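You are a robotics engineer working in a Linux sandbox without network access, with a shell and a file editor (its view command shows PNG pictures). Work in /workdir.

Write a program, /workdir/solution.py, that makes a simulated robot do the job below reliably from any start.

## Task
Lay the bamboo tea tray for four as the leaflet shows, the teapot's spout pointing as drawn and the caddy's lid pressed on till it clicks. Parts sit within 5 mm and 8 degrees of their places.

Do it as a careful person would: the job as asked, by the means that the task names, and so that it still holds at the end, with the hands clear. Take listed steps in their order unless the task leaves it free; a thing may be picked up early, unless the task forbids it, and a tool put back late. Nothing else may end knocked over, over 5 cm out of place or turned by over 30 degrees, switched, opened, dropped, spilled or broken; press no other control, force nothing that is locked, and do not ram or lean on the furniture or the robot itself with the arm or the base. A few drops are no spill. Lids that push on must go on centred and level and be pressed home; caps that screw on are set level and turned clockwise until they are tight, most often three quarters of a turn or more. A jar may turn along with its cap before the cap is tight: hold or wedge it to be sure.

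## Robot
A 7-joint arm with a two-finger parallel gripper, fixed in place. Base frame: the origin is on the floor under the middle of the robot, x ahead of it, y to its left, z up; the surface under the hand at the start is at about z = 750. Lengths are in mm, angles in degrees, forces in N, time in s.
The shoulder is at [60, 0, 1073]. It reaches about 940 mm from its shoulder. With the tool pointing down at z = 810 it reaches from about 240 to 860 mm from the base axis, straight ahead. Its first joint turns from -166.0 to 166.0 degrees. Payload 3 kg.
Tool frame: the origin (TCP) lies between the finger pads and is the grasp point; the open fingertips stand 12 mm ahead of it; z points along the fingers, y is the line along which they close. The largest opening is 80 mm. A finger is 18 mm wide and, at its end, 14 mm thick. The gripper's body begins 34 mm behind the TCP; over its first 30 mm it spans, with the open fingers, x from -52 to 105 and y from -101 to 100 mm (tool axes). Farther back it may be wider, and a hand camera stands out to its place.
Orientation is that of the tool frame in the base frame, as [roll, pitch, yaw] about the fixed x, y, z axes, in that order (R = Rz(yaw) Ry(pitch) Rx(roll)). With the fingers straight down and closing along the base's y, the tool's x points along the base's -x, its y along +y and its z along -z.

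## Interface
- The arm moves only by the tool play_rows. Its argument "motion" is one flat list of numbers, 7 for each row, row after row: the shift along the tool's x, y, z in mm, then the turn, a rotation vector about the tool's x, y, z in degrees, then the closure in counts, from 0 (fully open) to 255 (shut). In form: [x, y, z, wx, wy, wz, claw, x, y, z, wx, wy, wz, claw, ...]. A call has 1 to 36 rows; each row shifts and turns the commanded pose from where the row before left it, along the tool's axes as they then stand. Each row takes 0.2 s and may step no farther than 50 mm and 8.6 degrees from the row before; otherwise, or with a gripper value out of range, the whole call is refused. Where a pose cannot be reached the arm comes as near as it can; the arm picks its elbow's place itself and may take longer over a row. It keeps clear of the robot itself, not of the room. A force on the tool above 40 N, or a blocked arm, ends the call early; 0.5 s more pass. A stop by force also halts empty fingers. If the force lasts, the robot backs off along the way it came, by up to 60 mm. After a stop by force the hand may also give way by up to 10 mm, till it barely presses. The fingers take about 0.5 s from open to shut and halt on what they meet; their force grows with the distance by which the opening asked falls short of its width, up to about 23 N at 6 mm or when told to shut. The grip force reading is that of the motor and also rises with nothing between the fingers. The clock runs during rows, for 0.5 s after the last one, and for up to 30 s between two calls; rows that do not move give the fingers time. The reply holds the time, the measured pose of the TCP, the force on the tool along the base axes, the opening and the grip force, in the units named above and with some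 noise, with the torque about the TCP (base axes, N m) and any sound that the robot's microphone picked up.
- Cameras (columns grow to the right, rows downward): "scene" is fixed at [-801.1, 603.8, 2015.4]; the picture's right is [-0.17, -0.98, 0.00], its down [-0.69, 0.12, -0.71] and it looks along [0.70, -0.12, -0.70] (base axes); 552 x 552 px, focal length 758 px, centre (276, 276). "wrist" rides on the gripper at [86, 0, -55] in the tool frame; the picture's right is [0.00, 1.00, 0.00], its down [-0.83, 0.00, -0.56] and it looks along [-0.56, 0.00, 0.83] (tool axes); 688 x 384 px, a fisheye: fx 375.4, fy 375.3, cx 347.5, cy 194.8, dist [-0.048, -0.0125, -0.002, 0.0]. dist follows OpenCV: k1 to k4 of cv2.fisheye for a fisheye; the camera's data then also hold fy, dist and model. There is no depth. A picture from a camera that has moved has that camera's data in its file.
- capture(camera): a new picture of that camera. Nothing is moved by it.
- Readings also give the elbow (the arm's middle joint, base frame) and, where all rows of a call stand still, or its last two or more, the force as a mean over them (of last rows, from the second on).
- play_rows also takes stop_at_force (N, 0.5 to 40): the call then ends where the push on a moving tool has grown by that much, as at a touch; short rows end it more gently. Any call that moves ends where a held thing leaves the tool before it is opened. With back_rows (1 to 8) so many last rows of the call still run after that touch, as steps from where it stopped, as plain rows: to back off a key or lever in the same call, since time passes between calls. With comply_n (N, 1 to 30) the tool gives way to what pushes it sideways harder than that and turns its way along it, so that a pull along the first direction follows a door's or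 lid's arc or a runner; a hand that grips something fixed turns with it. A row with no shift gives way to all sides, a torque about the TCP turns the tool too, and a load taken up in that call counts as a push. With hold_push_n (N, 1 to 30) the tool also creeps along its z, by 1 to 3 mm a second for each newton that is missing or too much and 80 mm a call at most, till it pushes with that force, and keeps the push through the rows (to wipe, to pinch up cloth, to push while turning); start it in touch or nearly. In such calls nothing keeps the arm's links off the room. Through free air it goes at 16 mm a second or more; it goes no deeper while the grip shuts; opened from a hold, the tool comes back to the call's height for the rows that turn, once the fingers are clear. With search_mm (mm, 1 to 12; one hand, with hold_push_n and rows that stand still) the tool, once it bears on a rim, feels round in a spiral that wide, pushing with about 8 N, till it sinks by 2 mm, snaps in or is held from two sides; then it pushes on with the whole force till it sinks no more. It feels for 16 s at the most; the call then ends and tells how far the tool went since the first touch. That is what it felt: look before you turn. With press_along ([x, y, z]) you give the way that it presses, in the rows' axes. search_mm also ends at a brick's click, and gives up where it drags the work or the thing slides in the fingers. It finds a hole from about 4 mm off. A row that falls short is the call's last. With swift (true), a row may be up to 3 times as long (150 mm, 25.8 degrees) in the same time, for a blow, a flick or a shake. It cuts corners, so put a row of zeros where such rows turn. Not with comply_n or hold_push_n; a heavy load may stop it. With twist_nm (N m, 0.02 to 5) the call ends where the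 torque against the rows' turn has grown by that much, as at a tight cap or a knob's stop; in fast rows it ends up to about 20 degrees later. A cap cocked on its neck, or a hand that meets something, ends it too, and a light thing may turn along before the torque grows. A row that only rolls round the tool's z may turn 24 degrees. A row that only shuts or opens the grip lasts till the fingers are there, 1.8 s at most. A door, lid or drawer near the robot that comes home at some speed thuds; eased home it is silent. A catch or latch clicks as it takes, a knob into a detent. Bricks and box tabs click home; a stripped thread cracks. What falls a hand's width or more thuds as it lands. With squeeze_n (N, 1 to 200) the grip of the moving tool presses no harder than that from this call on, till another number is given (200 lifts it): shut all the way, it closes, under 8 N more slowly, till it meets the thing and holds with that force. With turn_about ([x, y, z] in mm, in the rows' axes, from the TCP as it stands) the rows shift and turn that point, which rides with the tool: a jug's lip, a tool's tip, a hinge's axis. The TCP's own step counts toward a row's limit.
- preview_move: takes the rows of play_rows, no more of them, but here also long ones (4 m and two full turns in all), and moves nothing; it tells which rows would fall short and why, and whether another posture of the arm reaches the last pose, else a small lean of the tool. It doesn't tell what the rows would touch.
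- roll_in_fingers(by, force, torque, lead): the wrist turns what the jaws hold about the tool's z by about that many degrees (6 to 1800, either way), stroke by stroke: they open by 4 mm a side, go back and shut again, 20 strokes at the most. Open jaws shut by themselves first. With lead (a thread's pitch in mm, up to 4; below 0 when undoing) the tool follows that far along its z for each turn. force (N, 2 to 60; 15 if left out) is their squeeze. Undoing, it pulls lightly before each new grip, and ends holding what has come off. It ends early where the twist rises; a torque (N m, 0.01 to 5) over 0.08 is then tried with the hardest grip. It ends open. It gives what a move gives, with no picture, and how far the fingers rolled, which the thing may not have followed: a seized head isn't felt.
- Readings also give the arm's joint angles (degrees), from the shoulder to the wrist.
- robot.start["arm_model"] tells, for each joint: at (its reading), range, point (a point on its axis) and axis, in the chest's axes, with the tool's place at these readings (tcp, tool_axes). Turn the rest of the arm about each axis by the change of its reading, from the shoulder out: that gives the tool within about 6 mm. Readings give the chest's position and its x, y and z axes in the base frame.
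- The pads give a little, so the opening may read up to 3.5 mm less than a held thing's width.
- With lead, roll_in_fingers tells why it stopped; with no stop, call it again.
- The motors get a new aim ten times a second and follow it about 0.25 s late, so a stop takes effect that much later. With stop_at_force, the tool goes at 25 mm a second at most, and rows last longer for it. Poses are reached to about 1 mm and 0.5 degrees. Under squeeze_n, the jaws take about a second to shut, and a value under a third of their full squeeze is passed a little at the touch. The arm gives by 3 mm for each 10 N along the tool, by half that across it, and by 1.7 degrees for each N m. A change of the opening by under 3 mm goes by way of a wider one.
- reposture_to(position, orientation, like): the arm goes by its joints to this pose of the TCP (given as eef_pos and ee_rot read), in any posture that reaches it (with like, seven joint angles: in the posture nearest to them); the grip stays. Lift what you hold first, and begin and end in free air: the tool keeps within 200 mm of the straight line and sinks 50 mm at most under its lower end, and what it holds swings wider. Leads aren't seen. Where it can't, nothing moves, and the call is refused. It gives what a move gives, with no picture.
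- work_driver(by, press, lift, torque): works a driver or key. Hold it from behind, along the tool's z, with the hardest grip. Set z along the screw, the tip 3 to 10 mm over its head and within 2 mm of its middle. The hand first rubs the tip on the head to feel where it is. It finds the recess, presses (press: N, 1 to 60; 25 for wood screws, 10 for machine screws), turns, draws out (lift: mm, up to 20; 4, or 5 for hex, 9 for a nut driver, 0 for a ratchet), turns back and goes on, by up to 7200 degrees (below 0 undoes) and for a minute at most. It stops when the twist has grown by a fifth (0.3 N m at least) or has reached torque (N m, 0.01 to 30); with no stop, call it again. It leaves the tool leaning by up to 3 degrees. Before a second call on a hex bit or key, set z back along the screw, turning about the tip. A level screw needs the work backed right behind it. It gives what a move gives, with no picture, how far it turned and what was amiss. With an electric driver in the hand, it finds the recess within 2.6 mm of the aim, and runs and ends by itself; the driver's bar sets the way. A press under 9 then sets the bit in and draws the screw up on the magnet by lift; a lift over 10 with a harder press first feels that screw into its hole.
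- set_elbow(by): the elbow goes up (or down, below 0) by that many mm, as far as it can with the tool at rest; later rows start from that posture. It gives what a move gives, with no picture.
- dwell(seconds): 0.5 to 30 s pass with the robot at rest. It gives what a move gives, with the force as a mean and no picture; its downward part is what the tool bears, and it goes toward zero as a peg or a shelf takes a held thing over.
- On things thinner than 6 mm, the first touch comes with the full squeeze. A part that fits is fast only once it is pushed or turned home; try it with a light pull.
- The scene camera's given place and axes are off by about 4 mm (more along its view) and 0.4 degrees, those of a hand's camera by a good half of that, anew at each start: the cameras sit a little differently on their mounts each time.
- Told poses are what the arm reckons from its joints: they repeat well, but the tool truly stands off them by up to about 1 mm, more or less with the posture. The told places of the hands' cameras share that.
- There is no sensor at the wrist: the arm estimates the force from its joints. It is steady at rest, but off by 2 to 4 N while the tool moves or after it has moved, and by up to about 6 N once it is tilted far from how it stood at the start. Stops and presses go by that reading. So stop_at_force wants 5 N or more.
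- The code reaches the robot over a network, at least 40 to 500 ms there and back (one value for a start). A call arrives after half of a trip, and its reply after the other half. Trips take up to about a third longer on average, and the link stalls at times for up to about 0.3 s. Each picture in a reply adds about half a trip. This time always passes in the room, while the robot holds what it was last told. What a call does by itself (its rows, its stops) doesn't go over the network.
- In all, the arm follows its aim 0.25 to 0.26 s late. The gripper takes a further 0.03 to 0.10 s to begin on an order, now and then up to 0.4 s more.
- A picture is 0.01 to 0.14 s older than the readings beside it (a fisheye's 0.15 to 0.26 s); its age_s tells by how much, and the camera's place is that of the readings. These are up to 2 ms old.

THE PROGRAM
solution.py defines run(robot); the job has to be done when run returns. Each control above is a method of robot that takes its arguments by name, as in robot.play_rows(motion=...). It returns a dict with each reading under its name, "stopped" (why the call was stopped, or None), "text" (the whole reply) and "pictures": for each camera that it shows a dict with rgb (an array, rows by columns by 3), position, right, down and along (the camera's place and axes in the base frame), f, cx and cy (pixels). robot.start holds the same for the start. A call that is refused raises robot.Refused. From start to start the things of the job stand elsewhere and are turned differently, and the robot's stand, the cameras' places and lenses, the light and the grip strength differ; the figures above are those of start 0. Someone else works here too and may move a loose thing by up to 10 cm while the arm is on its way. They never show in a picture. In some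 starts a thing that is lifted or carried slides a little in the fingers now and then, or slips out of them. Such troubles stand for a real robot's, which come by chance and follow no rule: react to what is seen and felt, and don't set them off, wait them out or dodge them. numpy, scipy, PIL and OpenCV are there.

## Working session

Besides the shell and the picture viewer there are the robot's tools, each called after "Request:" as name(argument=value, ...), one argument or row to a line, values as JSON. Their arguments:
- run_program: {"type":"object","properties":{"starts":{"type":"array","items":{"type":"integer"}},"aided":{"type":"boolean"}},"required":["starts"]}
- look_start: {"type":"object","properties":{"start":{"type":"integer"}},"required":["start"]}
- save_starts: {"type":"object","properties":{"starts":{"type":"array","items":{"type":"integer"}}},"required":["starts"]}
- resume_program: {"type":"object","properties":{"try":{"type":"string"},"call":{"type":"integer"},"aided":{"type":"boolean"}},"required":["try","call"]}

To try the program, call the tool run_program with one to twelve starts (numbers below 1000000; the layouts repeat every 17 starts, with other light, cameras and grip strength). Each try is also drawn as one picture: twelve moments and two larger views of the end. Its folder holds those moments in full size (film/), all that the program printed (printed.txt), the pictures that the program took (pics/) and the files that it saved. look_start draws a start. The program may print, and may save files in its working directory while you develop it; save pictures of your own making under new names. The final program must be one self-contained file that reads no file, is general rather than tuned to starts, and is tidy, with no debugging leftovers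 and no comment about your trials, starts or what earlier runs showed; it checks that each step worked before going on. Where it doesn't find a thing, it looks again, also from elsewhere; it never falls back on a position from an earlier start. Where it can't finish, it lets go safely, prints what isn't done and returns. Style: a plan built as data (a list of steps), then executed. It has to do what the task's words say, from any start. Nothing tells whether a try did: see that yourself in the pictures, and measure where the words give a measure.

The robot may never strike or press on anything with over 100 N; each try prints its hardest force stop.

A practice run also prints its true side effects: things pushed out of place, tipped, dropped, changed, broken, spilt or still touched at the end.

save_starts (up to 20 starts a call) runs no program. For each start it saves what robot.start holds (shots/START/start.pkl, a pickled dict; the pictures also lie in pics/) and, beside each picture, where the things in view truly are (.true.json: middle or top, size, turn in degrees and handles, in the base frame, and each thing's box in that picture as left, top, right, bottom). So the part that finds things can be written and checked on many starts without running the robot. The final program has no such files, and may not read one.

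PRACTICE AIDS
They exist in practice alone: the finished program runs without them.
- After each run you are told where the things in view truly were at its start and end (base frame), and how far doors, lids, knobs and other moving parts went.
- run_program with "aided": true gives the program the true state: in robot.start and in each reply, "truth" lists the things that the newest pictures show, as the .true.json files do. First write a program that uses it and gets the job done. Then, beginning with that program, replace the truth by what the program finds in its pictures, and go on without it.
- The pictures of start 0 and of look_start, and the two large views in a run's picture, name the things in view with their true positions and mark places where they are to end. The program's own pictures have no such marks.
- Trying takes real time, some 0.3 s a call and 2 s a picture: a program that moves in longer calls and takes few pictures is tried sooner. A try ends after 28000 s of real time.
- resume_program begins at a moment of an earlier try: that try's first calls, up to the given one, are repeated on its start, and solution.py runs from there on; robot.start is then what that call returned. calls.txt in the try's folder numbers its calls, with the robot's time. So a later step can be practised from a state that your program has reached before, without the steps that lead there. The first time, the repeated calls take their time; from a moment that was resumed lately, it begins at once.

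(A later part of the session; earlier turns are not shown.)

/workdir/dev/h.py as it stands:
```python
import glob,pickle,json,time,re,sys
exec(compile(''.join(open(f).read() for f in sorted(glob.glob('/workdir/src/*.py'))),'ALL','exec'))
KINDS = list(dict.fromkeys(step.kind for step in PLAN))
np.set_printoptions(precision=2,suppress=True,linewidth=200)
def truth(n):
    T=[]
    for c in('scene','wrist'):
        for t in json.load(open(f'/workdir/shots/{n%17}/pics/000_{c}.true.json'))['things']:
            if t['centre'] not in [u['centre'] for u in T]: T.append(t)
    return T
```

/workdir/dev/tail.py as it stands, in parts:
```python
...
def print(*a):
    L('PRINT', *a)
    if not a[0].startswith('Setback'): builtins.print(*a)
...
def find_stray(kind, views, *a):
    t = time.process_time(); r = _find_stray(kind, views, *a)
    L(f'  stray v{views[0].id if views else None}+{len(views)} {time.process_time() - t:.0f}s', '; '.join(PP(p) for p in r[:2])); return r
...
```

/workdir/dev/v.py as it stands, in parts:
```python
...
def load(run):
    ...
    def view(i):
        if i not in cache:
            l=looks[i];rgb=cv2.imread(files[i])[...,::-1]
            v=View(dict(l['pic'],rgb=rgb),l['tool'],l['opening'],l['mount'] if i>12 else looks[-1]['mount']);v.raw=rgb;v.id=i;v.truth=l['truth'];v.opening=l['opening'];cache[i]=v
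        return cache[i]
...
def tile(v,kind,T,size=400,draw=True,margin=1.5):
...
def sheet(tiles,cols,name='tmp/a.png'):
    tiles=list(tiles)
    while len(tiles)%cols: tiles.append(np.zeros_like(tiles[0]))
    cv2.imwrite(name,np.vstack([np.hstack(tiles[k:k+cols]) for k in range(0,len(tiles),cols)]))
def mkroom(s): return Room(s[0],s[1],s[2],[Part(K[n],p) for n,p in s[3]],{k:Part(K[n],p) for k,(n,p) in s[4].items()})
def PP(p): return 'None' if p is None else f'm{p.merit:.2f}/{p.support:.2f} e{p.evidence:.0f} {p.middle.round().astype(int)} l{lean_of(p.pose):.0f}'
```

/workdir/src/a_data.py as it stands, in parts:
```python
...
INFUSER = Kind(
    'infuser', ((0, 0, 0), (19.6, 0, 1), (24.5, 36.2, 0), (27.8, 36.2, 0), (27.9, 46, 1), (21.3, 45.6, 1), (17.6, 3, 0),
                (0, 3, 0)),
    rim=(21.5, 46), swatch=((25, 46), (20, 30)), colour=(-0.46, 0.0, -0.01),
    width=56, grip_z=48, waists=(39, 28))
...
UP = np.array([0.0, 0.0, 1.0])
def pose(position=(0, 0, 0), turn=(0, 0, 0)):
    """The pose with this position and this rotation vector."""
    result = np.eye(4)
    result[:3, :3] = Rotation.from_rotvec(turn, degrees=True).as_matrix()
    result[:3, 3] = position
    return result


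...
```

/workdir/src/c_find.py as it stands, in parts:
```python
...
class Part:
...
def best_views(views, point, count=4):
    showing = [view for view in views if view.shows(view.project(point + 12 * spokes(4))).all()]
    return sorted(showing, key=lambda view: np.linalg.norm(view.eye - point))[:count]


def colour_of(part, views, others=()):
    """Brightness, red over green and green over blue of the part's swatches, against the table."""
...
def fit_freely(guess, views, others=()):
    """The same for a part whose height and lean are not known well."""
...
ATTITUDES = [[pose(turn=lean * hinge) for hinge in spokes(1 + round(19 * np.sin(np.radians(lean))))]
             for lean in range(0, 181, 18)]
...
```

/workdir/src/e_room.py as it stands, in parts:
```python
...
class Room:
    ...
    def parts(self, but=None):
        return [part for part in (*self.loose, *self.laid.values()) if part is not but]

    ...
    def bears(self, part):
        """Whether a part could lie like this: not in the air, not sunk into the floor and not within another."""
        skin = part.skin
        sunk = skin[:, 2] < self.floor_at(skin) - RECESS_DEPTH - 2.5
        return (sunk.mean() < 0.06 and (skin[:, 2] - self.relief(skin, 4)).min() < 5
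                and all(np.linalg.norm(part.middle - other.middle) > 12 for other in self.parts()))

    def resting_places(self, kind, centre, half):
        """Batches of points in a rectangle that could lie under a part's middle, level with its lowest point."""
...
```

Request:
run_program(
  starts=[43,45,46,47],
  aided=true,
)

```text
start 43: the program ran to its end; ended at 857 s after 307 calls; force stops 0; side effects: none; picture: runs/015_start43/film.png
truly, at the start (base frame, mm): bamboo tea tray middle [573.0, 84.0, 766.0], turned -90.0 degrees; pot dish middle [428.0, 342.0, 762.0], turned -90.0 degrees; teapot middle [528.0, 442.0, 782.0], turned -90.0 degrees; infuser middle [389.0, 501.0, 777.0], turned 127.0 degrees; teapot lid middle [528.0, 639.0, 765.0], turned -163.0 degrees; tea pitcher middle [738.0, 484.0, 781.0], turned 160.0 degrees; tea strainer middle [637.0, 553.0, 761.0], turned 160.0 degrees; tea caddy middle [658.0, -318.0, 785.0], turned -90.0 degrees; coaster middle [392.0, 214.0, 756.0], turned 138.0 degrees; tea cup middle [595.0, -416.0, 767.0], turned -24.0 degrees; coaster middle [423.0, -235.0, 760.0], turned 127.0 degrees; tea cup middle [761.0, -345.0, 767.0], turned 83.0 degrees; coaster middle [408.0, -421.0, 756.0], turned -107.0 degrees; tea cup middle [541.0, -234.0, 771.0], turned -62.0 degrees; coaster middle [371.0, -38.0, 756.0], turned -19.0 degrees; tea cup middle [678.0, -225.0, 771.0], turned -164.0 degrees
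truly, at the end (base frame, mm): bamboo tea tray middle [573.0, 84.0, 766.0], turned -90.0 degrees; pot dish middle [616.0, 181.0, 786.0], turned -109.0 degrees; teapot middle [616.0, 180.0, 811.0], turned -90.0 degrees; infuser middle [383.0, 354.0, 779.0], turned -175.0 degrees; teapot lid middle [528.0, 639.0, 765.0], turned -163.0 degrees; tea pitcher middle [738.0, 484.0, 781.0], turned 160.0 degrees; tea strainer middle [637.0, 553.0, 761.0], turned 160.0 degrees; tea caddy middle [658.0, -318.0, 785.0], turned -90.0 degrees; coaster middle [392.0, 214.0, 756.0], turned 138.0 degrees; tea cup middle [595.0, -416.0, 767.0], turned -24.0 degrees; coaster middle [423.0, -235.0, 760.0], turned 127.0 degrees; tea cup middle [761.0, -345.0, 767.0], turned 83.0 degrees; coaster middle [408.0, -421.0, 756.0], turned -107.0 degrees; tea cup middle [541.0, -234.0, 771.0], turned -62.0 degrees; coaster middle [371.0, -38.0, 756.0], turned -19.0 degrees; tea cup middle [678.0, -225.0, 771.0], turned -164.0 degrees
Not done: lay the infuser.
Not done: lay the teapot lid.
Not done: lay the caddy.
Not done: lay the pitcher.
Not done: lay the caddy lid.
Not done: press the caddy lid.
Not done: lay the strainer.
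Not done: lay the coaster 1.
Not done: lay the coaster 2.
Not done: lay the coaster 3.
Not done: lay the coaster 4.
Not done: lay the green cup.
Not done: lay the white cup.
Not done: lay the blue cup.
Not done: lay the yellow cup.

start 45: the program ran to its end; ended at 915 s after 442 calls; force stops 0; side effects: none; picture: runs/015_start45/film.png
truly, at the start (base frame, mm): bamboo tea tray middle [523.0, -16.0, 766.0], turned -90.0 degrees; pot dish middle [378.0, 242.0, 762.0], turned -90.0 degrees; teapot middle [478.0, 342.0, 782.0], turned -90.0 degrees; infuser middle [469.0, 505.0, 773.0], turned 93.0 degrees; teapot lid middle [483.0, 219.0, 769.0], turned -90.0 degrees; tea pitcher middle [623.0, 392.0, 785.0], turned 119.0 degrees; tea strainer middle [783.0, 239.0, 760.0], turned 66.0 degrees; tea caddy middle [601.0, -377.0, 785.0], turned -94.0 degrees; coaster middle [342.0, 21.0, 756.0], turned 56.0 degrees; tea cup middle [709.0, -480.0, 767.0], turned -159.0 degrees; coaster middle [359.0, -360.0, 760.0], turned 159.0 degrees; tea cup middle [600.0, -233.0, 771.0], turned 6.0 degrees; coaster middle [443.0, -252.0, 760.0], turned 111.0 degrees; tea cup middle [490.0, -416.0, 771.0], turned -50.0 degrees; coaster middle [306.0, -79.0, 756.0], turned -9.0 degrees; tea cup middle [692.0, -401.0, 767.0], turned 11.0 degrees
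truly, at the end (base frame, mm): bamboo tea tray middle [523.0, -16.0, 766.0], turned -90.0 degrees; pot dish middle [566.0, 82.0, 786.0], turned -122.0 degrees; teapot middle [566.0, 81.0, 811.0], turned -90.0 degrees; infuser middle [567.0, 84.0, 827.0], turned 54.0 degrees; teapot lid middle [568.0, 83.0, 858.0], turned -100.0 degrees; tea pitcher middle [571.0, -46.0, 809.0], turned 79.0 degrees; tea strainer middle [572.0, -46.0, 842.0], turned 124.0 degrees; tea caddy middle [573.0, -137.0, 809.0], turned -74.0 degrees; coaster middle [459.0, 107.0, 784.0], turned 76.0 degrees; tea cup middle [459.0, 107.0, 804.0], turned -109.0 degrees; coaster middle [458.0, -140.0, 784.0], turned 139.0 degrees; tea cup middle [458.0, 25.0, 804.0], turned 115.0 degrees; coaster middle [460.0, -57.0, 784.0], turned 151.0 degrees; tea cup middle [459.0, -57.0, 804.0], turned -10.0 degrees; coaster middle [460.0, 25.0, 784.0], turned 21.0 degrees; tea cup middle [459.0, -140.0, 804.0], turned -171.0 degrees
The tray is laid for four.

start 46: the program ran to its end; ended at 788 s after 412 calls; force stops 0; side effects: none; picture: runs/015_start46/film.png
truly, at the start (base frame, mm): bamboo tea tray middle [443.0, 486.0, 766.0], turned -44.0 degrees; pot dish middle [240.0, 389.0, 758.0], turned 3.0 degrees; teapot middle [100.0, 607.0, 782.0], turned -59.0 degrees; infuser middle [16.0, 781.0, 773.0], turned -10.0 degrees; teapot lid middle [252.0, 621.0, 769.0], turned -58.0 degrees; tea pitcher middle [272.0, 848.0, 781.0], turned -111.0 degrees; tea strainer middle [224.0, 728.0, 764.0], turned -156.0 degrees; tea caddy middle [790.0, 128.0, 781.0], turned 117.0 degrees; coaster middle [540.0, 211.0, 760.0], turned -20.0 degrees; tea cup middle [732.0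, 197.0, 771.0], turned 82.0 degrees; coaster middle [618.0, 154.0, 760.0], turned -49.0 degrees; tea cup middle [641.0, 346.0, 771.0], turned 100.0 degrees; coaster middle [584.0, 64.0, 760.0], turned -45.0 degrees; tea cup middle [669.0, 1.0, 767.0], turned -62.0 degrees; coaster middle [340.0, 317.0, 756.0], turned 145.0 degrees; tea cup middle [759.0, 367.0, 767.0], turned -144.0 degrees
truly, at the end (base frame, mm): bamboo tea tray middle [443.0, 486.0, 766.0], turned -44.0 degrees; pot dish middle [403.0, 585.0, 786.0], turned 39.0 degrees; teapot middle [404.0, 584.0, 811.0], turned -44.0 degrees; infuser middle [402.0, 585.0, 827.0], turned -44.0 degrees; teapot lid middle [403.0, 586.0, 858.0], turned -61.0 degrees; tea pitcher middle [499.0, 501.0, 809.0], turned 45.0 degrees; tea strainer middle [499.0, 502.0, 842.0], turned -180.0 degrees; tea caddy middle [565.0, 438.0, 809.0], turned 154.0 degrees; coaster middle [369.0, 469.0, 784.0], turned 36.0 degrees; tea cup middle [310.0, 525.0, 804.0], turned 129.0 degrees; coaster middle [428.0, 412.0, 784.0], turned -52.0 degrees; tea cup middle [370.0, 468.0, 804.0], turned 176.0 degrees; coaster middle [488.0, 355.0, 784.0], turned -39.0 degrees; tea cup middle [428.0, 411.0, 804.0], turned -16.0 degrees; coaster middle [310.0, 525.0, 784.0], turned 162.0 degrees; tea cup middle [487.0, 355.0, 804.0], turned -126.0 degrees
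The tray is laid for four.

start 47: the program ran to its end; ended at 1004 s after 499 calls; force stops 0; side effects: none; picture: runs/015_start47/film.png
truly, at the start (base frame, mm): bamboo tea tray middle [623.0, 134.0, 766.0], turned -90.0 degrees; pot dish middle [469.0, 419.0, 762.0], turned -72.0 degrees; teapot middle [578.0, 492.0, 782.0], turned -90.0 degrees; infuser middle [555.0, 616.0, 773.0], turned 106.0 degrees; teapot lid middle [651.0, 359.0, 769.0], turned -67.0 degrees; tea pitcher middle [698.0, 458.0, 785.0], turned 126.0 degrees; tea strainer middle [659.0, 655.0, 760.0], turned 77.0 degrees; tea caddy middle [714.0, -384.0, 781.0], turned -85.0 degrees; coaster middle [437.0, 36.0, 756.0], turned 27.0 degrees; tea cup middle [621.0, -288.0, 771.0], turned -163.0 degrees; coaster middle [520.0, -94.0, 760.0], turned 176.0 degrees; tea cup middle [664.0, -91.0, 771.0], turned 129.0 degrees; coaster middle [431.0, -340.0, 756.0], turned -180.0 degrees; tea cup middle [621.0, -386.0, 767.0], turned -166.0 degrees; coaster middle [555.0, -202.0, 760.0], turned -13.0 degrees; tea cup middle [775.0, -47.0, 767.0], turned -88.0 degrees
truly, at the end (base frame, mm): bamboo tea tray middle [623.0, 134.0, 766.0], turned -90.0 degrees; pot dish middle [666.0, 232.0, 786.0], turned -126.0 degrees; teapot middle [666.0, 230.0, 811.0], turned -90.0 degrees; infuser middle [667.0, 232.0, 827.0], turned 76.0 degrees; teapot lid middle [667.0, 232.0, 858.0], turned -97.0 degrees; tea pitcher middle [671.0, 104.0, 809.0], turned 96.0 degrees; tea strainer middle [672.0, 105.0, 842.0], turned -143.0 degrees; tea caddy middle [672.0, 14.0, 809.0], turned -55.0 degrees; coaster middle [559.0, 257.0, 784.0], turned 50.0 degrees; tea cup middle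 [559.0, 257.0, 804.0], turned -110.0 degrees; coaster middle [559.0, 175.0, 784.0], turned -68.0 degrees; tea cup middle [559.0, 175.0, 804.0], turned -151.0 degrees; coaster middle [559.0, 10.0, 784.0], turned -60.0 degrees; tea cup middle [559.0, 93.0, 804.0], turned -126.0 degrees; coaster middle [560.0, 93.0, 784.0], turned -25.0 degrees; tea cup middle [559.0, 11.0, 804.0], turned -88.0 degrees
The tray is laid for four.
```

```bash
cd /workdir; python3 dev/sum.py runs/015_start* -q | grep -v "^  park\|^  fit" | uniq | cut -c1-150 | head -110
```

```text
== runs/015_start43
   mats 2 16 (0.48, 'white cup')
DROP pot dish 9 18 [519.5 265.4 815.2]
  examined pot dish m0.61 e176 [520 277 780] l27 TRUE {('pot dish', 520.0, 277.0, 780.0, 26)}
  grip pot dish l27 tilt -17 gap 12.7 stretch 522 twist 13 after 0
Setback: the infuser has just been moved.
  examined infuser m0.57 e127 [423 438 777] l0 TRUE {('infuser', 422.0, 438.0, 777.0, 0)}
DROP infuser tumble 9 22 [469.6 279.9 874.5]
  examined None TRUE set()
  examined None TRUE {('pot dish', 616.0, 181.0, 786.0, 0), ('teapot', 616.0, 180.0, 811.0, 0)}
  examined None TRUE set()
  stock missing ['infuser']
  examined None TRUE set()
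  stock missing ['infuser']
  examined None TRUE set()
  stock missing ['infuser']
Setback: the infuser was not found.
  examined None TRUE set()
  stock missing ['infuser']
  examined None TRUE set()
  stock missing ['infuser']
Setback: the infuser was not found.
  examined None TRUE set()
  stock missing ['infuser']
  examined None TRUE set()
  stock missing ['infuser']
Setback: the infuser was not found.
Not done: lay the infuser.
Not done: lay the teapot lid.
Not done: lay the caddy.
Not done: lay the pitcher.
Not done: lay the caddy lid.
Not done: press the caddy lid.
Not done: lay the strainer.
Not done: lay the coaster 1.
Not done: lay the coaster 2.
Not done: lay the coaster 3.
Not done: lay the coaster 4.
Not done: lay the green cup.
Not done: lay the white cup.
Not done: lay the blue cup.
Not done: lay the yellow cup.
== runs/015_start45
   mats 2 16 (0.46, 'green cup')
DROP pot dish 18 19 [566.5 81.4 816.3]
  examined pot dish m0.60 e169 [565 82 787] l0 TRUE {('pot dish', 566.0, 82.0, 786.0, 0)}
  strainer #191 play n9 t395.4 p[710.5, 213.4, 830.1] F[-0.3, 1.2, -0.7] o57.2 g23.2 the wrist leant on something, up to 6 N
DROP strainer tumble 5 32 [703.5 219.3 823.1]
  examined strainer m0.64 e123 [666 267 768] l165 TRUE {('tea strainer', 666.0, 267.0, 768.0, 164)}
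  grip strainer l165 tilt 25 gap 6.9 stretch 520 twist -24 after 77
  examined strainer m0.69 e244 [559 281 765] l0 TRUE {('tea strainer', 560.0, 281.0, 764.0, 0)}
DROP yellow cup 18 22 [497.5 -140.3 852.8]
  examined yellow cup m0.58 e104 [503 -145 803] l20 TRUE {('tea cup', 503.0, -145.0, 803.0, 20)}
  grip yellow cup l20 tilt -1 gap 22.2 stretch 386 twist 196 after 0
The tray is laid for four.
== runs/015_start46
   mats 2 16 (0.52, 'teapot lid')
  teapot lid #95 play n10 t180.7 p[301.2, 544.8, 871.8] F[-0.9, 1.6, 1.1] o14.6 g22.4 out of reach, approached as far as the arm can: row 9 (row 9: th
  examined teapot lid m0.51 e73 [158 622 770] l0 TRUE {('teapot lid', 158.0, 623.0, 769.0, 0)}
  yellow cup #366 play n10 t688.9 p[750.9, 361.7, 846.6] F[0.8, 0.2, -0.8] o47.5 g21.6 out of reach, approached as far as the arm can: row 3 (row 3: t
  examined yellow cup m0.64 e130 [646 264 771] l0 TRUE {('tea cup', 646.0, 264.0, 771.0, 0)}
The tray is laid for four.
== runs/015_start47
   mats 2 16 (0.45, 'teapot lid')
DROP pot dish 9 18 [562.2 308.9 815 ]
  examined pot dish m0.70 e244 [563 327 780] l26 TRUE {('pot dish', 563.0, 327.0, 780.0, 26)}
  grip pot dish l26 tilt -18 gap 12.4 stretch 587 twist 13 after 0
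Setback: the pot dish has just been moved.
  examined pot dish m0.61 e172 [571 386 762] l0 TRUE {('pot dish', 571.0, 386.0, 762.0, 0)}
DROP teapot 20 21 [666.6 231.2 864.4]
  examined teapot m0.61 e229 [666 231 811] l0 TRUE {('teapot', 666.0, 230.0, 811.0, 0), ('pot dish', 666.0, 232.0, 786.0, 0)}
DROP teapot lid tumble 8 20 [568.9 274.1 866.7]
  examined teapot lid m0.41 e42 [440 264 765] l137 TRUE {('teapot lid', 440.0, 264.0, 765.0, 136)}
  grip teapot lid l137 tilt 25 gap 19.6 stretch 368 twist -67 after 55
  examined teapot lid m0.53 e77 [515 440 770] l0 TRUE {('teapot lid', 515.0, 440.0, 769.0, 0)}
DROP coaster tumble 4 19 [467.6 40.6 846.4]
  examined coaster m0.72 e281 [440 36 756] l0 TRUE {('coaster', 440.0, 36.0, 756.0, 0)}
The tray is laid for four.
```

```bash
cd /workdir; grep -h -B2 "out of reach, app" runs/015_start46/log.txt | sed -E 's/ F\[[^]]*\]//; s/ +/ /g' | cut -c1-260; grep -h "grip teapot lid\|grip yellow" runs/015_start46/log.txt; cat > tmp/s13.py <<'EOF'
exec(open('/workdir/dev/v.py').read())
run='runs/015_start43';view,fits,looks=load(run)
print({(tuple(t['centre']),t['tilt']) for l in looks[-40:] for t in l['truth'] if t['name']=='infuser'})
R=[r for r in pickle.load(open(run+'/rooms.pkl','rb')) if r[0]=='stock'];c=np.array([383,354,779.]);T=[]
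for r in R[2:5:2]:
    room=mkroom(r[2]);V=[view(r[1]+k) for k in range(r[3])];print(r[1],r[3],r[4],len(best_views(V,c)))
    fs=[fit_freely(Part(INFUSER,pose(c)@a@pose(-UP*23)),V,room.parts()) for A in ATTITUDES for a in A]
    p=max(fs,key=lambda p:p.evidence);print(PP(p),room.bears(p),colour_of(p,best_views(V,c)))
    T+=[tile(v,INFUSER,p.pose,220) for v in best_views(V,c,3)]
    print([PP(p) for p in find_stray(INFUSER,V,room.resting_places(INFUSER,c,(30,30)),room)[:3]])
sheet(T,6)
EOF
python3 tmp/s13.py
```

```text
 #93 play n6 t177.2 p[301.1, 545.4, 826.3] o14.6 g21.9 J[ 73 30 -7 117 6 34 -2] 
 #94 play n1 t178.1 p[300.8, 544.7, 871.5] o14.6 g22.2 J[ 74 24 -8 118 5 38 -1] 
 #95 play n10 t180.7 p[301.2, 544.8, 871.8] o14.6 g22.4 J[ 67 77 -4 25 5 134 1] out of reach, approached as far as the arm can: row 9 (row 9: the arm is stretched; short by 1.0 mm and 4.0 degrees)
--
 #364 play n2 t686.5 p[752.3, 363.0, 801.7] o47.5 g21.6 J[ 34 65 -11 56 11 60 -7] 
 #365 play n1 t687.5 p[752.3, 363.5, 848.3] o47.5 g22.0 J[ 34 61 -11 57 11 63 -7] 
 #366 play n10 t688.9 p[750.9, 361.7, 846.6] o47.5 g21.6 J[30 76 -9 27 9 84 -4] out of reach, approached as far as the arm can: row 3 (row 3: the arm is stretched; short by 2.0 mm and 7.0 degrees)
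  grip teapot lid l0 tilt -0 gap 14.8 stretch 567 twist -5 after 0
  grip teapot lid l0 tilt -0 gap 66.7 stretch 548 twist 1 after 0
  grip yellow cup l0 tilt -0 gap 25.0 stretch 706 twist 2 after 0
  grip yellow cup l0 tilt -0 gap 60.3 stretch 560 twist -3 after 0
{((383.0, 354.0, 779.0), 80)}
44 3 [490.6 288.  770. ] 3
m0.41/0.41 e39 [383 354 778] l81 True [-0.4  -0.02 -0.05]
['m0.40/0.40 e38 [383 354 778] l81']
62 10 [573.05  83.42 781.84] 4
m0.42/0.42 e67 [383 354 778] l80 True [-0.39 -0.    0.  ]
['m0.41/0.41 e65 [383 354 778] l80', 'm0.32/0.32 e29 [384 353 780] l88']
```

View /workdir/tmp/a.png

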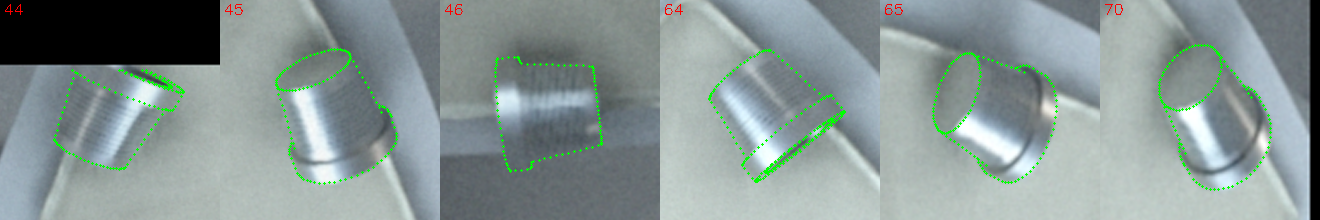

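```bash
cd /workdir && ls && wc -l src/*.py && cat src/a_data.py
```

```text
__pycache__
dev
pics
runs
shots
solution.py
src
src_v1
src_v2
start0
tmp
  250 src/a_data.py
  342 src/b_vision.py
  315 src/c_find.py
  167 src/d_arm.py
  332 src/e_room.py
  487 src/f_job.py
 1893 total
"""Lay the bamboo tea tray for four guests, as its leaflet shows.

Every part is a turned shape whose outline is fitted to the hand camera's pictures; the tray's own pattern
calibrates that camera. PLAN lists the leaflet's steps. Each is looked at before, during and after the move.
Lengths are in mm and angles in degrees; a pose is a 4 x 4 matrix.
"""
import re
from collections import Counter, namedtuple
from dataclasses import dataclass, field, replace
from functools import cached_property, lru_cache, partial
from itertools import islice, product

import cv2
import numpy as np
from numpy.lib.stride_tricks import sliding_window_view
from scipy.ndimage import gaussian_filter, gaussian_filter1d, maximum_filter
from scipy.sparse.csgraph import dijkstra
from scipy.spatial.transform import Rotation

# ---------------------------------------------------------------- the tea set

TABLE_Z = 750.0
MAT_HEIGHT = 4.0

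# Tray frame: origin in the middle of its top, x to the right and y to the back as the leaflet draws it.
TRAY_HALF = (170.0, 110.0)
TRAY_HEIGHT = 32.0
RECESS_DEPTH = 4.0
RECESSES = {  # x, y, radius
    'pot recess': (-98.0, 43.0, 43.2),
    'pitcher recess': (30.0, 48.0, 27.3),
    'caddy recess': (120.0, 48.0, 26.8),
    'recess 1': (-123.0, -64.0, 29.0),
    'recess 2': (-41.0, -64.0, 29.0),
    'recess 3': (41.0, -64.0, 29.0),
    'recess 4': (123.0, -64.0, 29.0),
}


@dataclass(eq=False)
class Kind:
    """A sort of part. Its frame lies in the middle of its foot, z up."""
    name: str
    profile: tuple  # (radius, height, shows as a crease), from the foot up the outside and down the inside
    rim: tuple  # (radius, height) of the circle that shows best from above
    swatch: tuple  # (radius, height) of rings that have the part's colour
    colour: tuple  # brightness, red over green and green over blue, as logarithms against the table
    width: float  # between the fingers
    grip_z: float  # of the TCP over the foot
    waists: tuple = ()  # heights at which it can be held across when it has fallen over
    grip_r: float = 0.0  # of the TCP from the axis, for a part that is taken by its wall
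    grip_roll: float = 0.0  # that lays the outer finger flat on such a wall
    tubes: tuple = ()  # (radius, centre line in the x-z plane) of spout and handle

    @cached_property
    def shape(self):
        return np.array(self.profile, float)

    @cached_property
    def radius(self):
        return self.shape[:, 0].max()

    @cached_property
    def height(self):
        return self.shape[:, 1].max()

    @cached_property
    def tiers(self):
        """(radius, height) of the upright cylinders that together cover the part's body."""
        corners = {(r, z) for r, z, _ in self.profile}
        return [(r, z) for r, z in corners if sum(r2 >= r and z2 >= z for r2, z2 in corners) == 1]

    @cached_property
    def skin(self):
        """Points on the part's outside."""
        line, _, radii = tube_lines(self, 8.0)
        return np.vstack([r * spokes(20) + UP * z for r, z, _ in self.profile[1:self.shape[:, 1].argmax() + 1]]
                         + [line + radii[:, None] * side for side in spokes(4)[:, ::-1]])

    @cached_property
    def section(self):
        """The solid's half section, at four cells a millimetre."""
        cells = np.zeros((300, 220), np.uint8)
        cv2.fillPoly(cells, [np.round(self.shape[:, :2] * 4 + (0, 4)).astype(np.int32)], 1)
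        return cv2.erode(cells, np.ones((3, 3))) > 0


DISH = Kind(
    'pot dish', ((0, 0, 0), (41.7, 0, 1), (45.5, 16.8, 1), (41.9, 16.8, 1), (30.5, 4.8, 1), (0, 4.8, 0)),
    rim=(45, 17), swatch=((10, 5), (22, 5)), colour=(-0.83, 0.0, -0.01),
    width=11, grip_z=18.2, grip_r=39, grip_roll=12)
TEAPOT = Kind(
    'teapot', ((0, 0, 0), (26.4, 0, 1), (29, 3.3, 0), (37.6, 17.6, 0), (39.2, 24, 0), (37.9, 37.6, 0), (28.8, 54.3, 0),
               (27.3, 57.4, 1), (25.2, 57, 1), (25, 4, 0), (0, 4, 0)),
    rim=(25.5, 57), swatch=((35, 43), (32.3, 48)), colour=(-0.54, 0.28, 0.09),
    width=77.5, grip_z=30, waists=(28,),
    tubes=((5.1, ((-41.1, 29.2), (-51.6, 36.7), (-59.5, 54.1))),
           (4.0, ((35, 45.9), (52.1, 49.7), (58.6, 48.1), (63, 41.8), (62.7, 33.1), (57.2, 26.6), (40.9, 21.7)))))
INFUSER = Kind(
    'infuser', ((0, 0, 0), (19.6, 0, 1), (24.5, 36.2, 0), (27.8, 36.2, 0), (27.9, 46, 1), (21.3, 45.6, 1), (17.6, 3, 0),
                (0, 3, 0)),
    rim=(21.5, 46), swatch=((25, 46), (20, 30)), colour=(-0.46, 0.0, -0.01),
    width=56, grip_z=48, waists=(39, 28))
POT_LID = Kind(
    'teapot lid', ((0, 0, 0), (16, 0, 1), (19, 7.5, 0), (27.7, 7.5, 0), (28.2, 9.9, 0), (18.4, 15.1, 0), (5.7, 17.6, 1),
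                   (7.4, 22.3, 0), (7.6, 29.5, 0), (5.5, 31.2, 0), (0, 31.2, 0)),
    rim=(28.2, 8.5), swatch=((23, 12.6), (15, 16)), colour=(-0.57, 0.31, 0.06),
    width=16, grip_z=31, waists=(9,))
PITCHER = Kind(
    'pitcher', ((0, 0, 0), (25.6, 0, 1), (27.6, 6.7, 0), (28.8, 28, 0), (28.3, 60, 0), (27, 62, 0), (25.7, 62, 1),
                (25.7, 28, 0), (23.3, 3.7, 1), (0, 3.7, 0)),
    rim=(27, 62), swatch=((27, 62), (25.5, 54), (28.6, 45)), colour=(-0.06, 0.03, 0.05),
    width=57, grip_z=52, waists=(38, 27))
STRAINER = Kind(
    'strainer', ((0, 0, 0), (20.2, 0, 1), (25, 9.2, 0), (28.7, 9.2, 0), (29.4, 21, 1), (26.2, 21, 1), (17.4, 3.7, 1),
                 (0, 3.7, 0)),
    rim=(29.3, 21), swatch=((28, 21), (23, 14.7)), colour=(-0.57, 0.19, 0.62),
    width=59, grip_z=22, waists=(15,))
CADDY = Kind(
    'caddy', ((0, 0, 0), (25.1, 0, 1), (25.4, 52, 1), (23.8, 52, 0), (22.1, 62, 1), (0, 62, 0)),
    rim=(22.1, 62), swatch=((25.4, 44), (25.3, 28)), colour=(-0.89, 0.57, 0.02),
    width=51, grip_z=48, waists=(38, 26))
CADDY_LID = Kind(
    'caddy lid', ((0, 11.2, 0), (24, 11.2, 1), (24.4, 0, 1), (26.9, 0, 0), (26.9, 15.1, 1), (0, 15.1, 0)),
    rim=(27, 15), swatch=((10, 15.1), (21, 15.1)), colour=(-0.55, 0.62, 0.01),
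    width=54.5, grip_z=15, waists=(8, 13))
COASTER = Kind(
    'coaster', ((0, 0, 0), (27.6, 0, 1), (28, 12.5, 1), (19.4, 12.5, 1), (16.5, 8.6, 1), (0, 8.6, 0)),
    rim=(28, 12.5), swatch=((24, 12.5), (9, 8.6)), colour=(-0.82, 0.2, 0.15),
    width=55.5, grip_z=18, waists=(7, 12))
CUP = Kind(
    'cup', ((0, 0, 0), (14.7, 0, 1), (14.2, 7.5, 0), (22.5, 14.4, 0), (24.9, 33.3, 0), (23.9, 34.4, 0), (22.9, 34.4, 1),
            (20, 15, 0), (0, 8, 0)),
    rim=(24, 34), swatch=((22, 29), (23.5, 34.4), (24.1, 27)), colour=(0, 0, 0),
    width=48.5, grip_z=30, waists=(25,))
GREEN_CUP = replace(CUP, name='green cup', colour=(-0.37, -0.16, 0.12))
WHITE_CUP = replace(CUP, name='white cup', colour=(-0.18, 0.01, 0.03))
BLUE_CUP = replace(CUP, name='blue cup', colour=(-0.65, -0.2, -0.26))
YELLOW_CUP = replace(CUP, name='yellow cup', colour=(-0.52, 0.16, 0.45))

# ---------------------------------------------------------------- the plan


@dataclass(frozen=True)
class Step:
    number: int  # of the leaflet's drawing; within one drawing the order is free
    action: str  # the method of Job that does it
    part: str
    kind: Kind
    onto: str  # a recess of the tray, or the part of an earlier step
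    rise: float = 0.0  # of the part's foot over the foot of what it stands on
    slack: float = 0.0  # how far it may stand off the middle of that, to be nearer the middle of the recess


PLAN = [
    Step(2, 'lay', 'pot dish', DISH, 'pot recess'),
    Step(3, 'lay', 'teapot', TEAPOT, 'pot dish', 5.0, 1.5),
    Step(4, 'lay', 'infuser', INFUSER, 'teapot', 21.0),
    Step(5, 'lay', 'teapot lid', POT_LID, 'infuser', 38.7, 0.8),
    Step(6, 'lay', 'caddy', CADDY, 'caddy recess'),
    Step(6, 'lay', 'pitcher', PITCHER, 'pitcher recess'),
    Step(7, 'lay', 'caddy lid', CADDY_LID, 'caddy', 53.2),
    Step(7, 'press', 'caddy lid', CADDY_LID, 'caddy', 53.2),
    Step(7, 'lay', 'strainer', STRAINER, 'pitcher', 53.0),
    Step(8, 'lay', 'coaster 1', COASTER, 'recess 1'),
    Step(8, 'lay', 'coaster 2', COASTER, 'recess 2'),
    Step(8, 'lay', 'coaster 3', COASTER, 'recess 3'),
    Step(8, 'lay', 'coaster 4', COASTER, 'recess 4'),
    Step(9, 'lay', 'green cup', GREEN_CUP, 'coaster 1', 9.0, 0.5),
    Step(9, 'lay', 'white cup', WHITE_CUP, 'coaster 2', 9.0, 0.5),
    Step(9, 'lay', 'blue cup', BLUE_CUP, 'coaster 3', 9.0, 0.5),
    Step(9, 'lay', 'yellow cup', YELLOW_CUP, 'coaster 4', 9.0, 0.5),
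]
STEP_OF = {step.part: step for step in PLAN if step.action == 'lay'}

# ---------------------------------------------------------------- geometry

UP = np.array([0.0, 0.0, 1.0])


def pose(position=(0, 0, 0), turn=(0, 0, 0)):
    """The pose with this position and this rotation vector."""
    result = np.eye(4)
    result[:3, :3] = Rotation.from_rotvec(turn, degrees=True).as_matrix()
    result[:3, 3] = position
    return result


def apply(frame, points):
    return np.asarray(points, float) @ frame[:3, :3].T + frame[:3, 3]


def inverse(frame):
    return np.linalg.inv(frame)


def raised(frame, height):
    return pose((0, 0, height)) @ frame


def turn_of(frame):
    return Rotation.from_matrix(frame[:3, :3]).as_rotvec(degrees=True)


def turn_between(a, b):
    """The least rotation vector that turns one direction into another."""
    return unit(np.cross(a, b)) * np.degrees(np.arccos(np.clip(unit(a) @ unit(b), -1, 1)))


def turned_about(point, turn, frame):
    return pose(point, turn) @ pose(-point) @ frame


def bearing(vector):
    return float(np.degrees(np.arctan2(vector[1], vector[0])))


def lean_of(frame):
    return float(np.degrees(np.arccos(np.clip(frame[2, 2], -1, 1))))


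def wrap(angle, lowest=-180.0):
    return (angle - lowest) % 360 + lowest


def unit(vectors):
    return vectors / (np.linalg.norm(vectors, axis=-1, keepdims=True) + 1e-12)


def apart(a, b):
    """Level distance between two points."""
    return float(np.hypot(a[0] - b[0], a[1] - b[1]))


def outside(frame, half, points):
    """How far the points lie outside a rectangle of the frame's x-y plane; below 0 inside."""
    return (abs(apply(inverse(frame), points)[..., :2]) - half).max(-1)


def spokes(count):
    angles = np.arange(count) * 2 * np.pi / count
    return np.stack([np.cos(angles), np.sin(angles), np.zeros(count)], 1)


def ground_grid(centre, half, cell):
    """Points of a level rectangle round the centre; rows run along y, columns along x."""
    x, y = np.meshgrid(*(np.arange(-side, side + cell / 2, cell) for side in half))
    return np.stack([x, y, np.zeros_like(x)], -1) + centre
```

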